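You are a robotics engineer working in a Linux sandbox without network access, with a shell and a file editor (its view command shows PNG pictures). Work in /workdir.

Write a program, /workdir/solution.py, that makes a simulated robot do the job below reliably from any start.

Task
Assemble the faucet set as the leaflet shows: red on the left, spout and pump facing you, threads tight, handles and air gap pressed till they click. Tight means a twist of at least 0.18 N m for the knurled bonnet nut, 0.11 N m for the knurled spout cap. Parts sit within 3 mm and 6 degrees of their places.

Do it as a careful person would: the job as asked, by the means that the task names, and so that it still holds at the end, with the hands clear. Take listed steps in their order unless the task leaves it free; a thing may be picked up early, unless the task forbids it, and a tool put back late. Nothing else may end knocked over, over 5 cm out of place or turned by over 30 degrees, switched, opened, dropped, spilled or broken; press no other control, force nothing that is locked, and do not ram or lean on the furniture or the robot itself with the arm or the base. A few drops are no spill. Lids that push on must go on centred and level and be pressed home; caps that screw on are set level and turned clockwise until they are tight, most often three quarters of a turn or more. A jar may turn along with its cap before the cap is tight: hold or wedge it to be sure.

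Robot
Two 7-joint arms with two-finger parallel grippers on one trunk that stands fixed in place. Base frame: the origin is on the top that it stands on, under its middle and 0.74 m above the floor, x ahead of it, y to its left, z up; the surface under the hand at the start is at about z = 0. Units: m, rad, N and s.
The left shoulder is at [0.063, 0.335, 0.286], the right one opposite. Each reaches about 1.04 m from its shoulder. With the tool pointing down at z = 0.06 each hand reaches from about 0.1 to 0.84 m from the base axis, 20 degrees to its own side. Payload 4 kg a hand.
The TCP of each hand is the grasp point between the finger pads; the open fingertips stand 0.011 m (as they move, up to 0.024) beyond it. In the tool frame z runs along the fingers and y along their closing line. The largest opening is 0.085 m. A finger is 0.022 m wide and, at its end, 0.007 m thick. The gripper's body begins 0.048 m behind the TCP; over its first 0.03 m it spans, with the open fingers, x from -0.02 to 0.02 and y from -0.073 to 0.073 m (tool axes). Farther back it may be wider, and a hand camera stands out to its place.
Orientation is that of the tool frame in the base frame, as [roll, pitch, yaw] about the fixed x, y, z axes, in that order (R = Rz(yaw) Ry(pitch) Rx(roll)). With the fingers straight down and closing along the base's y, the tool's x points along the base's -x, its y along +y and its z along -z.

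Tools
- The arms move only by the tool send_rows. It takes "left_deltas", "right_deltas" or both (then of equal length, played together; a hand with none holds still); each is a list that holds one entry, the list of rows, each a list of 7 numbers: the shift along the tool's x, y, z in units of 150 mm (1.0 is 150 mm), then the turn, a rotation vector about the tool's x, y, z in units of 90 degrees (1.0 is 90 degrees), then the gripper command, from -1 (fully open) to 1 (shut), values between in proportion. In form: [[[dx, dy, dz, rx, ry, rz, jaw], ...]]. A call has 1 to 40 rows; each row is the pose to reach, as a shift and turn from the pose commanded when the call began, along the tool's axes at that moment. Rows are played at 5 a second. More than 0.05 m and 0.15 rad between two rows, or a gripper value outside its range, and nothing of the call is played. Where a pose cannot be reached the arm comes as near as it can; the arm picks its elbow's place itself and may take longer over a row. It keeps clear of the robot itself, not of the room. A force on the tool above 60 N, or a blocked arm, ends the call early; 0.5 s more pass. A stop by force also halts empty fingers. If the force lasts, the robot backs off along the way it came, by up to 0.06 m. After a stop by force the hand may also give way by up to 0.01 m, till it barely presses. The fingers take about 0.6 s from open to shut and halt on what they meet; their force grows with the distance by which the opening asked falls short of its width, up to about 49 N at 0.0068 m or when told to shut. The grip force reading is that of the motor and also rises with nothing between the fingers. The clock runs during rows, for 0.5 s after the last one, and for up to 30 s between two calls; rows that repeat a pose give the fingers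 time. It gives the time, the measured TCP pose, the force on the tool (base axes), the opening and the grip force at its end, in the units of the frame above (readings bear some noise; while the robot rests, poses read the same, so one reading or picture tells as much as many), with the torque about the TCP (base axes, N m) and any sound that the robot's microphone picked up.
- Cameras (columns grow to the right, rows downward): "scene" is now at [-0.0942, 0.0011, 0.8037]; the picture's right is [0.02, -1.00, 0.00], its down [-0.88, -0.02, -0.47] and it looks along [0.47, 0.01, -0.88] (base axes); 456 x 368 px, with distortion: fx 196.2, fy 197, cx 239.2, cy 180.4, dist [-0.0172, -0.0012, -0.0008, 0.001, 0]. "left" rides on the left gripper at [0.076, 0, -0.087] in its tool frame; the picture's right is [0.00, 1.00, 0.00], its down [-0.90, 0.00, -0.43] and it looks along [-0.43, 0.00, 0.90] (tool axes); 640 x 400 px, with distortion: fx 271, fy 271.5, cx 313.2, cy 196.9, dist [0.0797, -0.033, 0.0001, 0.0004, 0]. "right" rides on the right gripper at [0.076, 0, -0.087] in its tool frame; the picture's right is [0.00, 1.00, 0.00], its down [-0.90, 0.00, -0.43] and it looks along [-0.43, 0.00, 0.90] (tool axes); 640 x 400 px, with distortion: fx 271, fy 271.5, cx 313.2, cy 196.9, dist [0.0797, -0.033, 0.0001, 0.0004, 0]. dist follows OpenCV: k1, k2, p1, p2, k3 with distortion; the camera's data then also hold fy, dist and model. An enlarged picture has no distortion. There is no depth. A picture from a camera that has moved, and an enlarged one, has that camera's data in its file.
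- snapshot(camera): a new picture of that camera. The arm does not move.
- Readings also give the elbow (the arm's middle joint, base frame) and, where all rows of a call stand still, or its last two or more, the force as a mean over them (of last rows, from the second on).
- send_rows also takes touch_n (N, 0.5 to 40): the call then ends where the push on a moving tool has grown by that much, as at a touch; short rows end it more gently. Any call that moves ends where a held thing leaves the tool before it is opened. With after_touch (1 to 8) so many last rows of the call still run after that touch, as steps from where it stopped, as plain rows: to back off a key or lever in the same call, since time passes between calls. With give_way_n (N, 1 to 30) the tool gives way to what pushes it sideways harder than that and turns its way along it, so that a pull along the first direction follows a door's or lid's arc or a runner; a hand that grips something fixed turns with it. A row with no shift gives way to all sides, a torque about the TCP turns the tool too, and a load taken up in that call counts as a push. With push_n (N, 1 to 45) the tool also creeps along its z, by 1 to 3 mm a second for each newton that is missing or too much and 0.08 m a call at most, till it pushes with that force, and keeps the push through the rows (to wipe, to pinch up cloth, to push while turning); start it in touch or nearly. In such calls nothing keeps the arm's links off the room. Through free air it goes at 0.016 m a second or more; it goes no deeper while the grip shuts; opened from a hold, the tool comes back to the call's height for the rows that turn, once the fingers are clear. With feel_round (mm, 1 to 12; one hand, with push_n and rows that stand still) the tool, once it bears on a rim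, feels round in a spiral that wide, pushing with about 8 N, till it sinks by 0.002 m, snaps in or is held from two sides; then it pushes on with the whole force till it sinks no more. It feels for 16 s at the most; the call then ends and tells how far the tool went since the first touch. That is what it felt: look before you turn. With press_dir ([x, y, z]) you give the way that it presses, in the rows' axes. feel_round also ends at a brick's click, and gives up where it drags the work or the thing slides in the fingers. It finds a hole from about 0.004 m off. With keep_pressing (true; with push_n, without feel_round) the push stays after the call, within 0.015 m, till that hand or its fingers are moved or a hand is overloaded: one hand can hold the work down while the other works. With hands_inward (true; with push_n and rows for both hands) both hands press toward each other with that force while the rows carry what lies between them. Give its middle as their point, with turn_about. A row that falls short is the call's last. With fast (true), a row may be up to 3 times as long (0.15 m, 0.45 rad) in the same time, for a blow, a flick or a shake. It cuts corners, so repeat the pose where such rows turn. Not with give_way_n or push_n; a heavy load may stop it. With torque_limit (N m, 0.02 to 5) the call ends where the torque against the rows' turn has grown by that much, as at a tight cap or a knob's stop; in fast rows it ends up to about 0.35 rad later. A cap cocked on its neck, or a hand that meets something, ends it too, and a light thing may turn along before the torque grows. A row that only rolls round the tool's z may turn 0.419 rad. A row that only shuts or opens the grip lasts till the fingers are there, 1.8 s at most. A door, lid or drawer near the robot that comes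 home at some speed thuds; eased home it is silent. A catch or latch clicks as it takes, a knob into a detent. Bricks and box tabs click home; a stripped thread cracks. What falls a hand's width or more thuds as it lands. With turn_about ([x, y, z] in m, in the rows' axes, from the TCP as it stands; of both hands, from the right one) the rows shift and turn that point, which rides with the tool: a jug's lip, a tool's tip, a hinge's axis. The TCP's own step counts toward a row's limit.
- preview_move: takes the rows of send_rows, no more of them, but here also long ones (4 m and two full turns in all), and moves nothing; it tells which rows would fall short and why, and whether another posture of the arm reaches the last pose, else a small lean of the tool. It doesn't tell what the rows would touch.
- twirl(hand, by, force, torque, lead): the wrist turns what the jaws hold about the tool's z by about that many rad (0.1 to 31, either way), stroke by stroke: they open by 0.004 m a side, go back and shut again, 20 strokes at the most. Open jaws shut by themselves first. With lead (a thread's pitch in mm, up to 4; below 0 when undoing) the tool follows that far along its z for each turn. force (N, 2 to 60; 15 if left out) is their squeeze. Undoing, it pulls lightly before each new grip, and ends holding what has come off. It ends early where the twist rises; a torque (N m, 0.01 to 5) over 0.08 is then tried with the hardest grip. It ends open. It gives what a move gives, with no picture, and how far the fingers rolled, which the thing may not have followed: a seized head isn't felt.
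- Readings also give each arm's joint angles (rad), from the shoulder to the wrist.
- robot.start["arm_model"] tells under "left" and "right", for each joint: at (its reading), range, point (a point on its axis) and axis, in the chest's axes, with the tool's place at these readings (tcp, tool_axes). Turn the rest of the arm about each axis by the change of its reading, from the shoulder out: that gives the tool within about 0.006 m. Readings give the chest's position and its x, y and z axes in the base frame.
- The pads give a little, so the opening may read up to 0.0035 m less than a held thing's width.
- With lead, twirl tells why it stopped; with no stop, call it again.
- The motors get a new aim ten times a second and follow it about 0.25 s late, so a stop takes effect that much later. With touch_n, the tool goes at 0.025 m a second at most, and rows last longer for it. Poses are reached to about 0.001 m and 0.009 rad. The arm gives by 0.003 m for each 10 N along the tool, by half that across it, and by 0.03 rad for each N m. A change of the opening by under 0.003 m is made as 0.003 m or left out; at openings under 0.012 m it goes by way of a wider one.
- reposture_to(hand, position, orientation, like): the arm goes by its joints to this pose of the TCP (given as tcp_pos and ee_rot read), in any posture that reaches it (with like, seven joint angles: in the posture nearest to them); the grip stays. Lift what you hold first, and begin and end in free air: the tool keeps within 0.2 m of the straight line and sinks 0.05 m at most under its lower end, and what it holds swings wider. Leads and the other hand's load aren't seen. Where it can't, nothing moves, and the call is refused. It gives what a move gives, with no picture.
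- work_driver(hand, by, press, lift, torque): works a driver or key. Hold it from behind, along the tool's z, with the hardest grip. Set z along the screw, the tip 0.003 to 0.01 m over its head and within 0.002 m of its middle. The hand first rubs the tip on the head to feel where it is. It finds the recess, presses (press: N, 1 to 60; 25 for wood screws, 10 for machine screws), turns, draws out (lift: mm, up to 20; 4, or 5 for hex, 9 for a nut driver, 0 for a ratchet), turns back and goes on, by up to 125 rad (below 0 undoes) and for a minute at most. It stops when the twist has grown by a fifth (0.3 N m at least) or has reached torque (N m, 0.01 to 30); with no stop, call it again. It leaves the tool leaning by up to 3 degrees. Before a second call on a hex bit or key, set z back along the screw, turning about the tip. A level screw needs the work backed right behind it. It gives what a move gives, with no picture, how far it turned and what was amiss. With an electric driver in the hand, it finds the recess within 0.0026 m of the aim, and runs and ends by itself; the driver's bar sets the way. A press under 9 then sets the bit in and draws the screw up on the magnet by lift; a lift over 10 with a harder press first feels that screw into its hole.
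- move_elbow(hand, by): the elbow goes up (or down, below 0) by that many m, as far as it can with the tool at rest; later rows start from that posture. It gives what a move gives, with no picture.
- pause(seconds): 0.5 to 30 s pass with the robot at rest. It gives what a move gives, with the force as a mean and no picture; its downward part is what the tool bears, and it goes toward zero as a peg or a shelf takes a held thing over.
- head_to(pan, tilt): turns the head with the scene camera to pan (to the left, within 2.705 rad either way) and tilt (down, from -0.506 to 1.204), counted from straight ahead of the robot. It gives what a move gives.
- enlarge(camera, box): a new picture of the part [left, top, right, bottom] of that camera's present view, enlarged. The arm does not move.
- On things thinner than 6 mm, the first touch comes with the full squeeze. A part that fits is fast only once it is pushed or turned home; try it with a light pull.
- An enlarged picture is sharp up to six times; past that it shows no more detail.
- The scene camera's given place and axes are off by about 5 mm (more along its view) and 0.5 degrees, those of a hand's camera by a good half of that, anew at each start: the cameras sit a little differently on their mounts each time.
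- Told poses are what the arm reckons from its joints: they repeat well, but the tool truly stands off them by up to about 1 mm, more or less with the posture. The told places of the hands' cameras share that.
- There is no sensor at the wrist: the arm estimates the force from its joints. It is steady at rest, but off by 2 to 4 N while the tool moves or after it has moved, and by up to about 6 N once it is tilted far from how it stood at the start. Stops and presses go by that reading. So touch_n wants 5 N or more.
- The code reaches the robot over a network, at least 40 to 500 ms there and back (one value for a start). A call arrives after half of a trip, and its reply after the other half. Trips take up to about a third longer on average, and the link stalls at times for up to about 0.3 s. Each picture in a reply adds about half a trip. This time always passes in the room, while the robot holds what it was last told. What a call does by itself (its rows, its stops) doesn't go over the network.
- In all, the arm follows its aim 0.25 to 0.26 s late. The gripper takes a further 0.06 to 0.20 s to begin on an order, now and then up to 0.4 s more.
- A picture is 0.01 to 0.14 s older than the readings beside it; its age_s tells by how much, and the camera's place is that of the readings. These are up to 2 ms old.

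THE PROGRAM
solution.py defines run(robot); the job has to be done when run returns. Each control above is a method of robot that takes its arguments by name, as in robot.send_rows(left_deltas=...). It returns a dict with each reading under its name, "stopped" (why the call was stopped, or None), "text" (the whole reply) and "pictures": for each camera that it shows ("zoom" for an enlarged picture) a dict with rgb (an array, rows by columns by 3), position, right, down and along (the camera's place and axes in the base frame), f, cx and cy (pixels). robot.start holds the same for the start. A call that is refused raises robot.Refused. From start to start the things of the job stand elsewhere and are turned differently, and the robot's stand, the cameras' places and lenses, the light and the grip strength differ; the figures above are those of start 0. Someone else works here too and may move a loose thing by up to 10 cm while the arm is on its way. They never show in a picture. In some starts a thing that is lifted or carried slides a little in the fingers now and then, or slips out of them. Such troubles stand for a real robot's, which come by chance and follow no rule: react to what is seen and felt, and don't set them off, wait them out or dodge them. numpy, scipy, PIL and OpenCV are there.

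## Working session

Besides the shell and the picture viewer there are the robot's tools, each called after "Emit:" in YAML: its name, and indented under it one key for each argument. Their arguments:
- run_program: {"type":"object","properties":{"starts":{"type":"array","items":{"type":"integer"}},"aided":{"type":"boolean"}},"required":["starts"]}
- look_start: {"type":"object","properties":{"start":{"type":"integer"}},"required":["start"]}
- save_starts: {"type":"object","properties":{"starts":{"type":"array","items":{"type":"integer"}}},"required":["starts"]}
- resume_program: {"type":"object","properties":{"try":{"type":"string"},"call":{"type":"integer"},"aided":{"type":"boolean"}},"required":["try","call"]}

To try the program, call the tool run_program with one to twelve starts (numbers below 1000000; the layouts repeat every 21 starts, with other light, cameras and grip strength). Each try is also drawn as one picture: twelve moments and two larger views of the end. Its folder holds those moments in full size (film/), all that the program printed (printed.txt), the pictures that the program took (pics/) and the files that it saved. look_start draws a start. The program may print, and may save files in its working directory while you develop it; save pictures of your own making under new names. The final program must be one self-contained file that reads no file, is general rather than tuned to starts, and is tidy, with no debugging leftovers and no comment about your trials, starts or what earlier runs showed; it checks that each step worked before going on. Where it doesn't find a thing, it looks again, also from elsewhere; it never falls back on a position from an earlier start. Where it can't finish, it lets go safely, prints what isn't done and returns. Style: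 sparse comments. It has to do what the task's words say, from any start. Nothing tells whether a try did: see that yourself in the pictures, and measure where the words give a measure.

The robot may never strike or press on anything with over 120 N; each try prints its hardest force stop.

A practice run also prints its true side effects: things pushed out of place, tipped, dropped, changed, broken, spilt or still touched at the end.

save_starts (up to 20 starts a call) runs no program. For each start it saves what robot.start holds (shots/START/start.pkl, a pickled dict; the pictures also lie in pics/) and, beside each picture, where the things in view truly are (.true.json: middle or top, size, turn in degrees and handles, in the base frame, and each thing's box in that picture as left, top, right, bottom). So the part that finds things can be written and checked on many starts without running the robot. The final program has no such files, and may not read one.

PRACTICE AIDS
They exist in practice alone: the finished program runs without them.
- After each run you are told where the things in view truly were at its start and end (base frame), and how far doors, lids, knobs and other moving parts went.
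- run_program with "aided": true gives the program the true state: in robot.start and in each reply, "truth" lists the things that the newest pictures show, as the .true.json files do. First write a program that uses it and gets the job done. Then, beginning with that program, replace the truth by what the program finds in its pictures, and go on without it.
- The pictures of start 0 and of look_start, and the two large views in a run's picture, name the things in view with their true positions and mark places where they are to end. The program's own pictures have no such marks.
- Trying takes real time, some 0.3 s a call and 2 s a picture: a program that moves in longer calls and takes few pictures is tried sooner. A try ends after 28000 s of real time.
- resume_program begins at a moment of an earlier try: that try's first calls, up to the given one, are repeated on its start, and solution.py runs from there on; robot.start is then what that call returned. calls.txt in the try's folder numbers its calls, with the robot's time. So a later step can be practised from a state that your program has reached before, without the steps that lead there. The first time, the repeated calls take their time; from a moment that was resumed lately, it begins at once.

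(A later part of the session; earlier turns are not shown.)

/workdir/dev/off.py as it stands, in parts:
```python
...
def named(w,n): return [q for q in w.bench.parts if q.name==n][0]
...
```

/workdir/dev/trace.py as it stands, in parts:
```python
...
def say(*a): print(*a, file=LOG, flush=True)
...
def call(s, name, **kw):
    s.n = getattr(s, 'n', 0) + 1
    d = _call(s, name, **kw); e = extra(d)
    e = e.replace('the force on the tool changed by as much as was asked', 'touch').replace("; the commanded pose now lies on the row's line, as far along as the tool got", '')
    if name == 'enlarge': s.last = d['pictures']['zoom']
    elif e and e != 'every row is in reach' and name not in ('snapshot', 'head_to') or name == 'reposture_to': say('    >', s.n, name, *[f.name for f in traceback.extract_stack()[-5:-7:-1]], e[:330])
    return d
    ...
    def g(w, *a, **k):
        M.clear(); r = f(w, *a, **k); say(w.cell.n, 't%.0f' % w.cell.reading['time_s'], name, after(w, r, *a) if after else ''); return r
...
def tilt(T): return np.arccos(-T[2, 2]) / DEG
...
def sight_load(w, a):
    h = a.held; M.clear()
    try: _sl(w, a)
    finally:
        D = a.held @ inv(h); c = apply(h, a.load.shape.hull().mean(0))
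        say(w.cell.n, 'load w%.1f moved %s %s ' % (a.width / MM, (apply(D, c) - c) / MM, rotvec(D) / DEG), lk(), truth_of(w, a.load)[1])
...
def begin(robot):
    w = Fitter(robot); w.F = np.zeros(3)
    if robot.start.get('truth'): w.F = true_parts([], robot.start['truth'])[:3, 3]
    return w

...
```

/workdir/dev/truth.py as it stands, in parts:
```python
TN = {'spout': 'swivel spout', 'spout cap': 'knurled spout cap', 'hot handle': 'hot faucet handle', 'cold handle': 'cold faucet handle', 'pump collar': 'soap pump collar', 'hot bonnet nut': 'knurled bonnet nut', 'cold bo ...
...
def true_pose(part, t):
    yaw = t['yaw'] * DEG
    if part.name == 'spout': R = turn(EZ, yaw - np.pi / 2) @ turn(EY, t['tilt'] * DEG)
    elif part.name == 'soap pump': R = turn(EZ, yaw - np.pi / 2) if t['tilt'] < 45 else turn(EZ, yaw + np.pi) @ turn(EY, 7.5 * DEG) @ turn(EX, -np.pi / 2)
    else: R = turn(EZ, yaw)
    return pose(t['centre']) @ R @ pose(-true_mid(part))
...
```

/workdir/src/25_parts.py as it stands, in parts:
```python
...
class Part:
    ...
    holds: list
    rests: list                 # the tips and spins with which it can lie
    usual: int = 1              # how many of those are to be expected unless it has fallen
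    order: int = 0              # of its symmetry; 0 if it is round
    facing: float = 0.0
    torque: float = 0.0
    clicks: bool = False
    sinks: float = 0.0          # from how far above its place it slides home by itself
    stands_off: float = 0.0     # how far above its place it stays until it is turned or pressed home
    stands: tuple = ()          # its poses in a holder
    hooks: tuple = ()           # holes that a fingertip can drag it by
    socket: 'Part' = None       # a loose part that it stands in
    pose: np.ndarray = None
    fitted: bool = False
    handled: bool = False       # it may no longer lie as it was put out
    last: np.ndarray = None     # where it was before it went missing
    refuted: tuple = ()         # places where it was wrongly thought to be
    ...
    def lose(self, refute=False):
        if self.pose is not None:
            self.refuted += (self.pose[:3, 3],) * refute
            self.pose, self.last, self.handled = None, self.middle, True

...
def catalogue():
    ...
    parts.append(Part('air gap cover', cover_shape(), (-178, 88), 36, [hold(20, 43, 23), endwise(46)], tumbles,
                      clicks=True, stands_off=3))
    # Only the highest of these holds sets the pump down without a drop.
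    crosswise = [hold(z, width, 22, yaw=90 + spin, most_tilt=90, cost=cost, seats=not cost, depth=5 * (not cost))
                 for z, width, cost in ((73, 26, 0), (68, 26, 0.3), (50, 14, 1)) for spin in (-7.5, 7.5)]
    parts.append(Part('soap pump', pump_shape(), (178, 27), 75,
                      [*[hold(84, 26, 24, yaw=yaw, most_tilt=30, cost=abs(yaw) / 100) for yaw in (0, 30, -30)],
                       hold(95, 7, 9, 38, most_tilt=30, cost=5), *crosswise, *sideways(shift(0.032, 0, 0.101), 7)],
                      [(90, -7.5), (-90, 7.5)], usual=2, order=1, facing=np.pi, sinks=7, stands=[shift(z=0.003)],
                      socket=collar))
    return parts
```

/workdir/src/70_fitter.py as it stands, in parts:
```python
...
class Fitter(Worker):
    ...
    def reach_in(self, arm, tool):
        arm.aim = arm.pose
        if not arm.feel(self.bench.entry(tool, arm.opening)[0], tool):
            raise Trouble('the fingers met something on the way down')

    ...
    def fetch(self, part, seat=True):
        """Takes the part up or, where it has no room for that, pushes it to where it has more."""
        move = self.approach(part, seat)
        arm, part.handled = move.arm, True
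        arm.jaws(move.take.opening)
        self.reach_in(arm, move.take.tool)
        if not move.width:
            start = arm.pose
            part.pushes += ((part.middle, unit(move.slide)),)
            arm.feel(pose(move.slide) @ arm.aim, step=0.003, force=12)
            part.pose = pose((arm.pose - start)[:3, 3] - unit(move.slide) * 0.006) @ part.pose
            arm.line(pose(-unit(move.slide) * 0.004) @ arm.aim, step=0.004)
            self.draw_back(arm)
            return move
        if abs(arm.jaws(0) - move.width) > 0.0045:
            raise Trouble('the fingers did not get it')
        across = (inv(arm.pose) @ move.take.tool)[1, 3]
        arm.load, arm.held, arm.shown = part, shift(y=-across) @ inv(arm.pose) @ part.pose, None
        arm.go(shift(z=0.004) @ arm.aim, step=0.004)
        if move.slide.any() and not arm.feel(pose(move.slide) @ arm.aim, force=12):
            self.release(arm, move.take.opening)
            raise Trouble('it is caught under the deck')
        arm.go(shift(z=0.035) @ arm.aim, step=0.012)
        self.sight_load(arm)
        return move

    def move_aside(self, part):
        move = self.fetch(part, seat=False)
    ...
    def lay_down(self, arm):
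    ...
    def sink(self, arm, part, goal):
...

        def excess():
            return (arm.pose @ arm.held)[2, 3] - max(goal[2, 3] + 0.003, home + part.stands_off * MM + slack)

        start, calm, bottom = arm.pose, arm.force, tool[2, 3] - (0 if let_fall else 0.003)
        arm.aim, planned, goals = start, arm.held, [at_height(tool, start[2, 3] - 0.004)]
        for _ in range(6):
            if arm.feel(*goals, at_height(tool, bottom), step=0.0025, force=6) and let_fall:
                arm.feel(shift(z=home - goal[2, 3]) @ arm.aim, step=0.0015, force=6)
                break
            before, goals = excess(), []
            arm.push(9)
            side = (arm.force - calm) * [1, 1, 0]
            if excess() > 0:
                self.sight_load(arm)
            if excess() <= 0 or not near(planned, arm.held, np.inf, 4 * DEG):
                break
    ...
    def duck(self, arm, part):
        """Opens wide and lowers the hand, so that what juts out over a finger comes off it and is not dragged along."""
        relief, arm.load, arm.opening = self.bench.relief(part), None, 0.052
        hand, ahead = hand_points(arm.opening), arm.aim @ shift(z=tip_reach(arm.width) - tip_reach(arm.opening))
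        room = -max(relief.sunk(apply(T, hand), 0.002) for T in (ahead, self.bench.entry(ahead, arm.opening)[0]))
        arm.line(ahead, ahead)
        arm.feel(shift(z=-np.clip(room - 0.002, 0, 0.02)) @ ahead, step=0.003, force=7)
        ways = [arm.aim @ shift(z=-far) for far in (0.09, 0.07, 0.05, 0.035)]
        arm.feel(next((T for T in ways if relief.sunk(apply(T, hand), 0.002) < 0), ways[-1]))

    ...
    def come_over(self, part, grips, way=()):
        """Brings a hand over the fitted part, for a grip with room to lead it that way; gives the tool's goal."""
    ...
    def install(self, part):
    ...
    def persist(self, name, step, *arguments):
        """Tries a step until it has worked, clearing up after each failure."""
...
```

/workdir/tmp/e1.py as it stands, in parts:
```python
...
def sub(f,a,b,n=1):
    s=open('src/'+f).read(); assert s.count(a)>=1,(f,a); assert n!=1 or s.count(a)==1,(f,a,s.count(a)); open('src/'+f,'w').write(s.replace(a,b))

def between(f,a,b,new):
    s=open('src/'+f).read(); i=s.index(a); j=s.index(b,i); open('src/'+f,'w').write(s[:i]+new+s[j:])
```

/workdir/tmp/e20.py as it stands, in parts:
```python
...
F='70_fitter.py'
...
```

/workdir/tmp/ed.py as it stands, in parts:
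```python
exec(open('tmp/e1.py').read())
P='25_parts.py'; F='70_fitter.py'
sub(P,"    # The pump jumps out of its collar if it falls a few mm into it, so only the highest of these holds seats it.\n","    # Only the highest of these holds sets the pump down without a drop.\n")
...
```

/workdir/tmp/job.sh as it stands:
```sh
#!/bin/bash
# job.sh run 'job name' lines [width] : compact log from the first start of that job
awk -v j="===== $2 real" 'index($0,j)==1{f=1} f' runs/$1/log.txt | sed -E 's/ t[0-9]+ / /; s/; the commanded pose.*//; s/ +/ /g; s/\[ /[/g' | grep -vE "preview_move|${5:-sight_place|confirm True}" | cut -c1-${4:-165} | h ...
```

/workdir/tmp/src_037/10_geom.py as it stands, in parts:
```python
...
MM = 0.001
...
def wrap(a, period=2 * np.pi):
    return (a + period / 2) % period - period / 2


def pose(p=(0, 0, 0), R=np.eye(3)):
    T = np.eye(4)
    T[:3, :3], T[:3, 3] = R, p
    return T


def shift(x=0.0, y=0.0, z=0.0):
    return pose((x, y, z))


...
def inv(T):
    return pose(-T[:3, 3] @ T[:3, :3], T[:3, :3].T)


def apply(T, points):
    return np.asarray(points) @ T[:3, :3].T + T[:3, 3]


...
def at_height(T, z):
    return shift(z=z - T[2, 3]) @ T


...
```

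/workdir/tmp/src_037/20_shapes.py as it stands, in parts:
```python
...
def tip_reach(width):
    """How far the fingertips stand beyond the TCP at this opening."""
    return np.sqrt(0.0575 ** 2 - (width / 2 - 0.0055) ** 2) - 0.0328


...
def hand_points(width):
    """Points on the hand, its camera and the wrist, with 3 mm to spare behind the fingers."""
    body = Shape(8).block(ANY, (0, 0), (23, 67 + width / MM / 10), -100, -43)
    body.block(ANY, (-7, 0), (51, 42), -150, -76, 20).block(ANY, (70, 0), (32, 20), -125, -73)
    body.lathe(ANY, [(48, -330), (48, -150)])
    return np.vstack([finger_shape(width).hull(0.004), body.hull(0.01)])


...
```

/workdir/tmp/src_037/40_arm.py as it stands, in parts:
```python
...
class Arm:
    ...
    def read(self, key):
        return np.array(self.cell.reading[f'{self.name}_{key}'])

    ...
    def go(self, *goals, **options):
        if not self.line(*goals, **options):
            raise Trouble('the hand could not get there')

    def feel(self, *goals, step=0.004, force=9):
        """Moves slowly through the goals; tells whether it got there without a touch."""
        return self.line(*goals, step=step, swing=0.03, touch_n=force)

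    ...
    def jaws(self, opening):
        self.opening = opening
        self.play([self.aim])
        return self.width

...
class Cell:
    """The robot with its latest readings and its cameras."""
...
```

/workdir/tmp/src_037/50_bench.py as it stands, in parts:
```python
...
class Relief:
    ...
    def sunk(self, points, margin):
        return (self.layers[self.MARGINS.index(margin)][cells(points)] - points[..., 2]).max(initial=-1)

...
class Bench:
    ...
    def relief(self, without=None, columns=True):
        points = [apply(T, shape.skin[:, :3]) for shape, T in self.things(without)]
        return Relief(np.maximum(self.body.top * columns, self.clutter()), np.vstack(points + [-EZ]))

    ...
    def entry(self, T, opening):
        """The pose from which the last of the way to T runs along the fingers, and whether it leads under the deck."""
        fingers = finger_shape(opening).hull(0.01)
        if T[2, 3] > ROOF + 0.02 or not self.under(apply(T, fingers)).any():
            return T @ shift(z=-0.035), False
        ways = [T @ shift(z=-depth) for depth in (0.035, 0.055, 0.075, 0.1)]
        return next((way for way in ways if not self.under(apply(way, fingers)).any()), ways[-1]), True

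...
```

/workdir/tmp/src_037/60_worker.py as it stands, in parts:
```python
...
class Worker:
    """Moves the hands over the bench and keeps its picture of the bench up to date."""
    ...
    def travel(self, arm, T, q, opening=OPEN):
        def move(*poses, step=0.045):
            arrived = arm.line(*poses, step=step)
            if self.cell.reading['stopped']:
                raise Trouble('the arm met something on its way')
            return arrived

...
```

```bash
cd /workdir && python3 - <<'EOF'
exec(open('tmp/e1.py').read())
sub('25_parts.py', "    stands_off: float = 0.0 ", "    nestle: float = 0.0         # how far the open fingers move up along it, to close right under what juts out\n    stands_off: float = 0.0 ")
sub('25_parts.py', "sinks=7, stands=[shift(z=0.003)],\n                      socket=collar))", "sinks=7, nestle=2.5,\n                      stands=[shift(z=0.003)], socket=collar))")
sub('70_fitter.py', "        if abs(arm.jaws(0) - move.width) > 0.0045:", "        if part.nestle and move.seats:\n            arm.line(pose(part.pose[:3, 2] * part.nestle * MM) @ arm.aim)\n        if abs(arm.jaws(0) - move.width) > 0.0045:")
sub('70_fitter.py', "arm.feel(shift(z=home - goal[2, 3]) @ arm.aim, step=0.0015, force=6)", "arm.feel(shift(z=home - goal[2, 3] - 0.002) @ arm.aim, step=0.0015, force=6)")
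EOF
cat > dev/t7.py <<'EOF'
import random
MODE = {}
def seen(w, *names):
    th = w.cell.call('snapshot', camera='scene').get('truth') or []
    return [next((t for t in th if t['name'] == n), None) for n in names]
def brief(w):
    p, c = seen(w, 'soap pump', 'soap pump collar')
    return p, c, 'pump %s collar %s' % tuple(t and (t['yaw'], t['tilt'], t['foot_top_z']) for t in (p, c))
def duck(w, arm, part):
    t0 = tilt(arm.pose); p0, c0, before = brief(w); F = arm.force
    if MODE['cushion']: arm.aim = arm.pose; arm.line(shift(z=0.005) @ arm.aim, step=0.002)
    relief, arm.load, arm.opening = w.bench.relief(part), None, 0.052
    hand, ahead = hand_points(arm.opening), arm.aim @ shift(z=tip_reach(arm.width) - tip_reach(arm.opening) + 0.004 * MODE['cushion'])
    room = -max(relief.sunk(apply(T, hand), 0.002) for T in (ahead, w.bench.entry(ahead, arm.opening)[0]))
    arm.line(ahead, ahead)
    mid = brief(w)[2] if MODE['cushion'] else ''
    arm.feel(shift(z=-np.clip(room - 0.002, 0, 0.02)) @ ahead, step=0.002 if MODE['cushion'] else 0.003, force=7)
    p, c, after = brief(w)
    calm = p and p0 and p['tilt'] < 2 and abs(p['foot_top_z'][0] - 0.027) < 0.002 and abs(wrap(p['yaw'] - p0['yaw'], 360)) < 12 and (not c or not c0 or abs(wrap(c['yaw'] - c0['yaw'], 360)) < 12)
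    line = 'EXP %s tilt %.0f %s | Fz %.1f room %.0f | %s > %s > %s' % (MODE['name'], t0, 'calm' if calm else 'JUMP', F[2], room / MM, before, mid, after)
    say(line); MODE['log'].append((MODE['name'], round(t0 / 15) * 15, bool(calm)))
    ways = [arm.aim @ shift(z=-far) for far in (0.09, 0.07, 0.05, 0.035)]
    arm.feel(next((T for T in ways if relief.sunk(apply(T, hand), 0.002) < 0), ways[-1]))
Fitter.duck = duck
Fitter.face = lambda *a: False
class Late(BaseException): pass
_c2 = Cell.call
def _timed(s, name, **kw):
    if s.reading['time_s'] > LIMIT: raise Late()
    return _c2(s, name, **kw)
Cell.call = _timed
_seek = Worker.seek
def seek(w, part):
    t = seen(w, TN.get(part.name, part.name))[0]
    if part.name == 'soap pump' and t and t['tilt'] > 150: raise Late()
    if part.name == 'soap pump' and t and 85 < t['tilt'] < 95 and t['foot_top_z'][0] < 0.002 and MODE.get('cheat'):
        MODE['cheat'] = 0; part.pose = true_pose(part, t); return
    _seek(w, part)
Worker.seek = seek
LIMIT = 3000
TRIALS = [('A', 90), ('Z', 90), ('Z', 90), ('ZC', 90), ('C', 90), ('Z', 75), ('ZC', 75), ('A', 60), ('Z', 60), ('Z', 60), ('A', 45), ('Z', 45), ('Z', 45)]
def run(robot):
    w = begin(robot); named = {p.name: p for p in w.bench.parts}; pump, collar = named['soap pump'], named['pump collar']
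    MODE['log'] = []; rng = random.Random(int(time.time() * 1e6))
    every = list(pump.grips); top = [g for g in every if g.seats and g.cost < 2 and abs(g.tool[0, 1]) < 0.6 and tilt(g.tool) < 20]
    def take_out():
        arm, error, tool = w.come_over(pump, top)
        w.reach_in(arm, tool); arm.jaws(0)
        arm.load, arm.held, arm.shown, pump.fitted = pump, inv(arm.pose) @ pump.pose, None, False
        arm.go(shift(z=0.1) @ arm.aim, step=0.01)
        w.lay_down(arm)
        pump.lose(); MODE['cheat'] = 1; w.travel(arm, at_height(arm.aim, 0.35), arm.joints); w.seek(pump)
    try:
        w.persist('start', w.clear_hands); w.persist('survey', w.survey); w.persist('collar', w.install, collar)
        first = True
        while True:
            name, angle = rng.choice([t for t in TRIALS if w.cell.reading['time_s'] > 1500 or t != ('A', 90)])
            MODE.update(name=name, cushion='C' in name); pump.nestle = 2.5 * ('Z' in name)
            pump.grips = [g for g in every if not g.seats or abs(g.tool[0, 1]) < 0.6 or abs(tilt(g.tool) - angle) < 3]
            mend = Fitter.mend_socket
            def once():
                if pump.fitted: return
                if MODE.pop('fresh', 0): Fitter.mend_socket = lambda *a: None
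                try: w.install(pump)
                finally: Fitter.mend_socket = mend
            w.persist('pump', once)
            w.persist('out', lambda: pump.fitted and take_out()); MODE['fresh'] = 1
    except Late: pass
    except Exception: say(traceback.format_exc()); print(traceback.format_exc()[-300:])
    finally: print(' '.join('%s%d%s' % (n, a, '' if c else '!') for n, a, c in MODE['log']))
EOF
sed -i 's/^LIMIT = 3000/LIMIT = 650/' dev/t7.py; ./build.sh dev/truth.py dev/trace.py dev/t7.py
```

```text
(no output)
```

Emit:
run_program:
  starts: [0,9]
  aided: true

```text
start 0: the program ran to its end; ended at 651 s after 307 calls; force stops 0; side effects: fc collar is still touched; picture: runs/042_start0/film.png
truly, at the start (base frame, m): hot cartridge middle [0.541, 0.514, 0.032], turned 137.0 degrees; cold cartridge middle [0.184, -0.298, 0.032], turned -27.0 degrees; deck plate middle [0.13, -0.099, 0.01], turned -82.0 degrees; swivel spout middle [0.436, -0.335, 0.056], turned -90.0 degrees; soap pump collar middle [0.145, 0.205, 0.018], turned -131.0 degrees; soap pump middle [0.494, 0.234, 0.009], turned -170.0 degrees; knurled bonnet nut middle [0.257, 0.38, 0.009], turned -17.0 degrees; hot faucet handle middle [0.461, 0.232, 0.034], turned 53.0 degrees; knurled bonnet nut middle [0.477, -0.119, 0.009], turned -177.0 degrees; cold faucet handle middle [0.602, -0.223, 0.034], turned -175.0 degrees; knurled spout cap middle [0.629, -0.384, 0.012], turned 103.0 degrees; air gap cap middle [0.209, 0.309, 0.009], turned -9.0 degrees; air gap cover middle [0.336, -0.498, 0.023], turned 6.0 degrees
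truly, at the end (base frame, m): hot cartridge middle [0.541, 0.514, 0.032], turned 137.0 degrees; cold cartridge middle [0.184, -0.298, 0.032], turned -27.0 degrees; deck plate middle [0.13, -0.099, 0.01], turned -82.0 degrees; swivel spout middle [0.436, -0.335, 0.056], turned -90.0 degrees; soap pump collar middle [0.363, 0.229, 0.102], turned 135.0 degrees; soap pump middle [0.466, 0.107, 0.009], turned 14.0 degrees; knurled bonnet nut middle [0.257, 0.38, 0.009], turned -17.0 degrees; hot faucet handle middle [0.461, 0.232, 0.034], turned 53.0 degrees; knurled bonnet nut middle [0.477, -0.119, 0.009], turned -177.0 degrees; cold faucet handle middle [0.602, -0.223, 0.034], turned -175.0 degrees; knurled spout cap middle [0.629, -0.384, 0.012], turned 103.0 degrees; air gap cap middle [0.209, 0.309, 0.009], turned -9.0 degrees; leaflet middle [0.654, 0.103, 0.133], turned -84.0 degrees; pocket screw box middle [0.5, 0.61, 0.038], turned 5.0 degrees
pump: it does not sit right
Z60 Z45!

start 9: the program ran to its end; ended at 651 s after 329 calls; force stops 0; side effects: none; picture: runs/042_start9/film.png
truly, at the start (base frame, m): hot cartridge middle [0.494, 0.261, 0.032], turned -22.0 degrees; cold cartridge middle [0.472, -0.18, 0.032], turned -178.0 degrees; deck plate middle [0.139, 0.085, 0.01], turned -65.0 degrees; swivel spout middle [0.436, -0.335, 0.056], turned -90.0 degrees; soap pump collar middle [0.401, 0.403, 0.02], turned -20.0 degrees; soap pump middle [0.512, 0.489, 0.009], turned 153.0 degrees; knurled bonnet nut middle [0.172, 0.483, 0.009], turned -102.0 degrees; hot faucet handle middle [0.405, 0.317, 0.034], turned -91.0 degrees; knurled bonnet nut middle [0.238, -0.16, 0.009], turned 162.0 degrees; cold faucet handle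 middle [0.495, -0.25, 0.034], turned -92.0 degrees; knurled spout cap middle [0.487, -0.112, 0.012], turned -118.0 degrees; air gap cap middle [0.164, 0.395, 0.009], turned 0.0 degrees; air gap cover middle [0.23, -0.293, 0.023], turned 142.0 degrees; leaflet middle [0.672, 0.024, 0.133], turned -98.0 degrees
truly, at the end (base frame, m): hot cartridge middle [0.494, 0.261, 0.032], turned -22.0 degrees; cold cartridge middle [0.472, -0.18, 0.032], turned -178.0 degrees; deck plate middle [0.139, 0.085, 0.01], turned -65.0 degrees; swivel spout middle [0.436, -0.335, 0.056], turned -90.0 degrees; soap pump collar middle [0.368, 0.226, 0.094], turned 128.0 degrees; soap pump middle [0.354, 0.199, 0.091], turned -26.0 degrees; knurled bonnet nut middle [0.172, 0.483, 0.009], turned -102.0 degrees; hot faucet handle middle [0.405, 0.317, 0.034], turned -91.0 degrees; knurled bonnet nut middle [0.238, -0.16, 0.009], turned 162.0 degrees; cold faucet handle middle [0.495, -0.25, 0.034], turned -92.0 degrees; knurled spout cap middle [0.487, -0.112, 0.012], turned -118.0 degrees; air gap cap middle [0.164, 0.395, 0.009], turned 0.0 degrees; air gap cover middle [0.23, -0.293, 0.023], turned 142.0 degrees; pocket screw box middle [0.5, 0.61, 0.038], turned 5.0 degrees; leaflet middle [0.672, 0.024, 0.133], turned -98.0 degrees
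pump: it slipped out of the fingers
Z90! ZC90! Z60!
```

```bash
cd /workdir && for s in 0 9; do tmp/job.sh 042_start$s 'soap pump' 70 240 'sight_place|confirm True|reach_in'; done
```

```text
===== soap pump real 200
 > 95 reposture_to jump travel 
103 approach left w0 open 0 tilt 0 cost 15.3 2.6 seats False at [511.8 207.7 31.5] slide [0. 90. 0.]
112 confirm False like 0.35 0.49 1.00 w-0.4 #0 / 0.27 0.07 1.00 w-1.1 #0 / 0.43 0.27 1.00 w0.5 #0 err[-9.7 30.6 -0. ] lean 90/90
119 seek soap pump [543.2 240.3 13. ] err[-0. 1. 0.] lean 90/90
127 approach left w7 open 21 tilt 8 cost 8.8 0.9 seats False at [489.7 331.6 29.4] slide [0. 0. 0.]
133 load w8.1 moved [-0.1 -0.6 -0.3] [-0. 0.1 -1.4] like 0.95 0.96 0.93 w8.9 #0 err[-0.8 0.6 -0.9] lean 90/92
137 load w8.1 moved [0. 0. -0.] [0. 0. 0.] like 0.95 0.98 0.92 w9.1 #0 err[-0.8 0.9 -1.1] lean 90/92
 > 138 send_rows play line stopped in row 23 (left hand): touch
140 lay_down 
148 approach left w26 open 40 tilt 30 cost 6.9 0.2 seats True at [660.7 451. 34.4] slide [0. 0. 0.]
155 load w25.5 moved [0.1 0. 0.1] [0.1 -0. -0.2] like 0.84 0.96 1.00 w8.3 #0 err[-0.3 -0.9 0.2] lean 90/90
159 load w25.5 moved [0. -0. -0.] [0. 0. 0.] like 0.84 0.98 1.00 w7.1 #0 err[-0.4 0.8 -0.1] lean 0/0
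163 load w25.5 moved [-0. 0.1 0.3] [-1. -0. 0.8] like 0.91 0.98 1.00 w8.0 #2 / 0.91 0.98 1.00 w8.0 #0 err[0.3 1.4 -0.6] lean 0/0
 feel went [0.7 -0.4 -74. ] tip 107.3 foot 33.9 F [0.9 -3. 0.3] [19. 7. 62.]
 feel went [-0.9 0.1 -7.5] tip 99.8 foot 26.4 F [-0.9 -2.5 2.9] [31. -18. 46.]
167 load w25.5 moved [0. 0. -0.] [0. 0. 0.] like 0.86 0.97 0.96 w6.8 #0 err[0.6 1. -1. ] lean 0/0
167 sink True tilt 60 off [-0.6 0.3 -7.6] F [-0.9 -2.5 2.9] TRUE [-28. 193. 82.] yaw -119.0 tilt 0 z [0.027, 0.136]
EXP Z tilt 60 calm | Fz 2.9 room 2 | pump (-119.0, 0, [0.027, 0.136]) collar (79.0, 0, [0.066, 0.102]) > > pump (-117.0, 0, [0.027, 0.136]) collar (81.0, 0, [0.066, 0.102])
176 inspect True like 0.91 0.99 1.00 w7.7 #0 / 0.91 0.99 1.00 w7.7 #0 off [-0.7 0.6 -2.3] lean 0.2 yaw -28.0 TRUE [-27. 191. 82.] yaw -117.0 tilt 0 z [0.027, 0.136]
190 load w26.0 moved [-1.1 -0.3 -0.2] [0.1 -0.1 -0.6] like 0.92 0.99 0.97 w8.2 #0 err[0.5 -1.1 0.1] lean 0/0
 > 191 send_rows play line stopped in row 23 (left hand): touch
193 lay_down 
===== soap pump real 397
205 approach left w26 open 40 tilt 45 cost 5.1 2.8 seats True at [776.4 382.7 32.9] slide [0. 0. 0.]
212 load w25.5 moved [-0.1 -0.1 0.2] [0.1 -0.5 -0.4] like 0.87 0.99 0.73 w6.4 #0 err[-0.4 -0.3 -1. ] lean 89/90
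216 load w25.5 moved [-0. 0. -0.] [0. 0. 0.] like 0.95 0.70 0.73 w7.3 #0 err[-0.2 -0.9 -0. ] lean 0/1
220 load w25.5 moved [-0. 0. -0.] [0. 0. 0.] like 0.97 0.60 0.73 w7.9 #0 err[-0.2 -1.2 -0.1] lean 0/1
 > 222 send_rows play line stopped in row 34 (left hand): touch
 feel went [1.1 -1.3 -80.4] tip 103.7 foot 27.2 F [2.4 0.4 2.3] [28. 10. -16.]
 push went [0. 0. 0.] tip 103.7 foot 27.1 F [2.7 -0.9 8.8] [6. 19. -17.]
224 load w25.5 moved [-0. 0. -0.] [0. 0. 0.] like 0.99 0.91 0.42 w4.6 #0 err[-0. -1. -0.4] lean 0/0
224 sink True tilt 45 off [0.2 -1.3 0. ] F [2.7 -0.9 8.8] TRUE [-30. 177. 82.] yaw -90.0 tilt 0 z [0.027, 0.136]
 > 227 send_rows play line heard: thud
EXP Z tilt 45 JUMP | Fz 8.8 room 19 | pump (-90.0, 0, [0.027, 0.136]) collar (81.0, 0, [0.066, 0.102]) > > pump (14.0, 90, [-0.01, 0.028]) collar (106.0, 31, [0.066, 0.122])
237 inspect False like 0.47 0.79 1.00 w0.1 #0 / 0.44 0.80 1.00 w0.2 #0 / 0.43 0.79 1.00 w0.1 #0 off [0.1 0.8 -0.1] lean 0.1 yaw -2.3 TRUE [101. 57. 9.] yaw 14.0 tilt 90 z [-0.01, 0.028]
!!!!! 237 soap pump it does not sit right
===== soap pump real 463
243 sight_leaning None
251 inspect False like 0.60 0.87 1.00 w3.4 #3 / 0.61 0.88 1.00 w3.5 #3 off [1.2 -6.9 16.9] lean 4.2 yaw -150.2 TRUE [0. 173. 94.] yaw 106.0 tilt 31 z [0.066, 0.122]
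===== pump collar real 494
270 approach right w40 open 54 tilt 31 cost 0.2 0.2 seats True at [364.1 209.4 115.2] slide [0. 0. 0.]
276 load w40.0 moved [0.3 -0. -0. ] [-0.1 0.3 -0. ] like 1.00 1.00 0.99 w9.5 #0 err[0.3 -0.6 -1.2] lean 31/31
280 load w40.0 moved [0. 0. 0.] [0. 0. 0.] like 0.98 1.00 0.99 w9.0 #0 err[-0.2 -0.9 -1. ] lean 0/0
284 load w40.0 moved [0. 0. 0.] [0. 0. 0.] like 0.99 1.00 0.99 w9.4 #0 err[-0.2 -0.3 -0.6] lean 0/0
 > 286 send_rows play line stopped in row 6 (right hand): touch
 feel went [-0.5 0.4 -6.5] tip 103.5 foot 82.9 F [0.3 -2.4 2.8] [33. 9. 14.]
 push went [0.1 0.2 0. ] tip 103.5 foot 82.9 F [-0.3 -3.9 8.4] [22. 19. 12.]
288 load w40.0 moved [0. 0. 0.] [0. 0. 0.] like 0.99 1.00 0.99 w9.3 #0 err[0.1 -0.6 -1.1] lean 0/1
===== soap pump real 218
 > 108 reposture_to jump travel 
113 approach left w26 open 40 tilt 15 cost 15.8 0.3 seats True at [502.4 526.9 31.5] slide [0. 0. 0.]
120 load w25.6 moved [-0.2 -0.1 -0.1] [0. 0.4 0.1] like 0.92 0.98 0.73 w7.4 #0 err[0. 0.5 0.5] lean 90/90
125 load w25.6 moved [-0. 0. -0.] [0. 0. 0.] like 0.92 0.95 0.73 w7.3 #0 err[-0.2 0.6 -0.7] lean 0/1
129 load w25.6 moved [-0. 0. -0.] [0. 0. 0.] like 0.91 0.95 0.73 w7.2 #0 err[-0.1 -0.1 -0.8] lean 0/0
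 feel went [0.2 -0.4 -75. ] tip 95.6 foot 33.6 F [0.2 3.9 0.5] [-10. -25. 12.]
 feel went [0.3 0.5 -7.3] tip 88.3 foot 26.3 F [-0.5 4.5 3.3] [-37. -13. 15.]
133 load w25.6 moved [-0. 0. -0.] [0. 0. 0.] like 0.57 0.69 0.12 w0.3 #2 err[0.4 1. -1.1] lean 0/0
133 sink True tilt 90 off [0.7 0.2 -7.8] F [-0.5 4.5 3.3] TRUE [-15. 203. 82.] yaw -150.0 tilt 0 z [0.027, 0.136]
EXP Z tilt 90 JUMP | Fz 3.3 room 4 | pump (-150.0, 0, [0.027, 0.136]) collar (131.0, 0, [0.066, 0.102]) > > pump (-177.0, 0, [0.027, 0.136]) collar (139.0, 0, [0.066, 0.102])
 > 138 send_rows play line left hand out of reach, approached as far as the arm can: row 16 (row 16: joint 6 at its end (1 is at the shoulder); short by 0.003 m and 0.0 rad)
142 inspect True like 0.95 1.00 1.00 w8.9 #2 / 0.95 1.00 1.00 w8.8 #0 off [0.3 -0.6 -2.4] lean 0.0 yaw -86.2 TRUE [-2. 208. 82.] yaw -177.0 tilt 0 z [0.027, 0.136]
 > 146 reposture_to jump travel 
156 load w26.0 moved [0.8 -1.3 0.7] [0. -0. 0.4] like 0.85 0.98 0.97 w7.1 #0 err[0.1 1.4 -1.1] lean 0/0
 > 157 send_rows play line stopped in row 23 (left hand): touch
159 lay_down 
===== soap pump real 318
167 confirm False like 0.13 0.23 1.00 w-1.6 #0 / 0.21 0.07 1.00 w-1.0 #0 / 0.27 0.10 1.00 w-0.5 #0 err[0. 0. 0.] lean 90/90
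173 seek soap pump [635.2 405.7 13. ] err[-1.7 -0.5 0.1] lean 90/90
181 approach left w26 open 40 tilt 15 cost 14.3 2.3 seats True at [704.3 356.4 31.5] slide [0. 0. 0.]
188 load w25.6 moved [-0.2 0.1 0.2] [0. 0.1 0.4] like 0.93 0.97 0.73 w6.8 #0 err[-0.3 0.7 -0.3] lean 90/90
 > 191 send_rows play line stopped in row 9 (left hand): the held thing left the tool
!!!!! 191 soap pump it slipped out of the fingers
===== soap pump real 374
197 sight_leaning None
201 inspect True like 0.97 1.00 1.00 w10.0 #0 off [-0.8 1.3 0.4] lean 0.4 yaw 149.6 TRUE [-1. 178. 84.] yaw 138.0 tilt 0 z [0.066, 0.102]
207 seek soap pump [519.9 334.3 13. ] err[-1.1 1.9 0.1] lean 90/90
220 approach left w7 open 21 tilt 7 cost 13.6 0.0 seats False at [590.9 412.3 32.1] slide [0. 0. 0.]
226 load w8.0 moved [-0.8 1.3 -0.3] [0.1 -0.4 -1.1] like 0.92 0.97 0.30 w4.9 #0 err[1. 2. 0.4] lean 90/90
230 load w8.0 moved [-0.6 -0.6 0.7] [0.3 1.2 -0.5] like 0.93 0.99 0.30 w4.8 #1 err[0.7 1.6 -0.1] lean 90/90
 > 231 send_rows play line stopped in row 23 (left hand): touch
233 lay_down 
241 approach left w26 open 40 tilt 19 cost 12.5 0.1 seats True at [649.1 371.1 33.2] slide [0. 0. 0.]
248 load w25.6 moved [1. -0. 1.3] [0.1 -2.1 0. ] like 0.89 0.99 0.98 w8.5 #0 err[0.2 0.7 -1.6] lean 90/90
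253 load w24.4 moved [2.4 -0.1 4.4] [-3.4 -0. 0.2] like 0.91 0.98 0.96 w8.6 #2 / 0.91 0.98 0.96 w8.5 #0 err[-0.2 1. 0.6] lean 1/1
257 load w24.4 moved [0. 0. 0.] [0. 0. 0.] like 0.92 0.98 0.96 w8.6 #0 err[0.2 1.4 0.8] lean 0/0
261 load w24.4 moved [0. 0. 0.] [0. 0. 0.] like 0.91 0.97 0.96 w9.2 #0 err[-0. 1.2 1.3] lean 0/0
 feel went [-1.3 0.5 -74.6] tip 90.7 foot 33.2 F [0.2 1.7 0.5] [-23. -8. 3.]
 > 264 send_rows play line stopped in row 5 (left hand): touch
 feel went [0.1 0.1 -3.1] tip 87.6 foot 30.0 F [0.8 2.1 2.3] [-8. 1. -4.]
265 load w24.4 moved [0. 0. 0.] [0. 0. 0.] like 0.87 1.00 0.72 w7.6 #0 err[-0.2 1. 0.6] lean 0/0
265 sink True tilt 92 off [-0.2 0.8 -3.9] F [0.8 2.1 2.3] TRUE [26. 194. 84.] yaw 121.0 tilt 0 z [0.029, 0.138]
EXP ZC tilt 92 JUMP | Fz 2.3 room 9 | pump (121.0, 0, [0.029, 0.138]) collar (138.0, 0, [0.066, 0.102]) > pump (104.0, 0, [0.027, 0.136]) collar (134.0, 0, [0.066, 0.102]) > pump (104.0, 0, [0.027, 0.136]) collar (134.0, 0, [0.066, 0.102])
276 inspect True like 0.86 1.00 1.00 w7.4 #0 / 0.89 1.00 1.00 w7.7 #0 off [-0.5 -0.9 -1.8] lean 0.1 yaw -166.2 TRUE [30. 185. 82.] yaw 104.0 tilt 0 z [0.027, 0.136]
289 load w26.0 moved [0.7 -0.3 0.5] [0.2 -0. -0.8] like 0.89 1.00 0.97 w7.2 #0 err[0.5 1.6 -0.6] lean 1/1
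 > 290 send_rows play line stopped in row 23 (left hand): touch
292 lay_down 
===== soap pump real 562
304 approach left w26 open 40 tilt 30 cost 5.5 2.2 seats True at [801.7 329. 34.4] slide [0. 0. 0.]
311 load w25.6 moved [-0.2 -0.1 0.2] [0. -0.3 -0. ] like 0.88 1.00 0.75 w7.0 #0 err[0.3 1.4 1.1] lean 89/90
315 load w25.6 moved [0. -0. -0.] [0. 0. 0.] like 0.88 0.94 0.75 w6.7 #0 err[1. 3.9 -0.8] lean 0/2
319 load w25.6 moved [0. -0. -0.] [0. 0. 0.] like 0.85 0.93 0.75 w6.6 #0 err[0.6 3.8 -0.5] lean 0/2
 > 321 send_rows play line stopped in row 25 (left hand): touch
 feel went [0.2 1.9 -55.5] tip 125.1 foot 52.3 F [0. 1.1 -1. ] [-4. -4. -9.]
 push went [0.1 -0.6 -15.3] tip 109.8 foot 37.0 F [0.1 2.1 0.2] [-5. 2. -12.]
323 load w25.6 moved [0. -0. -0.] [0. 0. 0.] like 0.97 0.95 0.46 w5.4 #0 err[0.1 2.3 -0.6] lean 0/1
323 sink True tilt 59 off [0.3 0.1 2.9] F [0.1 2.1 0.2] TRUE [-29. 175. 92.] yaw -87.0 tilt 1 z [0.037, 0.147]
EXP Z tilt 59 JUMP | Fz 0.2 room 28 | pump (-87.0, 1, [0.037, 0.147]) collar (136.0, 1, [0.066, 0.102]) > > pump (-26.0, 18, [0.034, 0.148]) collar (128.0, 18, [0.069, 0.119])
```

```bash
cd /workdir && python3 - <<'EOF'
exec(open('tmp/e1.py').read())
between('70_fitter.py', "        relief, arm.load, arm.opening = self.bench.relief(part), None, 0.052", "        ways = [arm.aim @ shift(z=-far)", """        relief, arm.load = self.bench.relief(part), None
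        hand = hand_points(arm.jaws(0.052))
        room = -max(relief.sunk(apply(T, hand), 0.002) for T in (arm.aim, self.bench.entry(arm.aim, arm.opening)[0]))
        arm.feel(shift(z=-np.clip(room - 0.002, 0, 0.02)) @ arm.aim, step=0.003, force=7)
""")
sub('70_fitter.py', """                arm.feel(shift(z=home - goal[2, 3] - 0.002) @ arm.aim, step=0.0015, force=6)
                break""", "                break")
sub('70_fitter.py', """        self.sight_load(arm)
        if excess() <= 0:
            return True
""", """        if let_fall and excess() <= 0:
            arm.feel(shift(z=home - 0.002 - (arm.aim @ arm.held)[2, 3]) @ arm.aim, step=0.0015, force=6)
        self.sight_load(arm)
        if excess() <= 0:
            return True
""")
s=open('dev/t7.py').read()
i=s.index("    if MODE['cushion']: arm.aim"); j=s.index("    line = 'EXP")
s=s[:i]+"""    if 'U' in MODE['name']: arm.line(shift(z=0.001) @ arm.pose)
    relief, arm.load = w.bench.relief(part), None
    hand = hand_points(arm.jaws(0.052))
    room = -max(relief.sunk(apply(T, hand), 0.002) for T in (arm.aim, w.bench.entry(arm.aim, arm.opening)[0]))
    mid = brief(w)[2]
    arm.feel(shift(z=-np.clip(room - 0.002, 0, 0.02)) @ arm.aim, step=0.003, force=7)
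    p, c, after = brief(w)
    calm = p and p0 and p['tilt'] < 2 and abs(p['foot_top_z'][0] - 0.027) < 0.002 and abs(wrap(p['yaw'] - p0['yaw'], 360)) < 35 and (not c or not c0 or abs(wrap(c['yaw'] - c0['yaw'], 360)) < 20)
"""+s[j:]
s=s.replace("LIMIT = 650","LIMIT = 2400")
i=s.index("TRIALS ="); j=s.index("def run(")
s=s[:i]+"TRIALS = [(n, a) for n in ('N', 'Z', 'Z', 'ZU') for a in (90, 90, 75, 60, 45)]\n"+s[j:]
open('dev/t7.py','w').write(s)
EOF
grep -c duck runs/037_start14[4-9]/log.txt; ./build.sh dev/truth.py dev/trace.py dev/t7.py
```

```text
runs/037_start144/log.txt:2
runs/037_start145/log.txt:2
runs/037_start146/log.txt:2
runs/037_start147/log.txt:3
runs/037_start148/log.txt:1
runs/037_start149/log.txt:2
```

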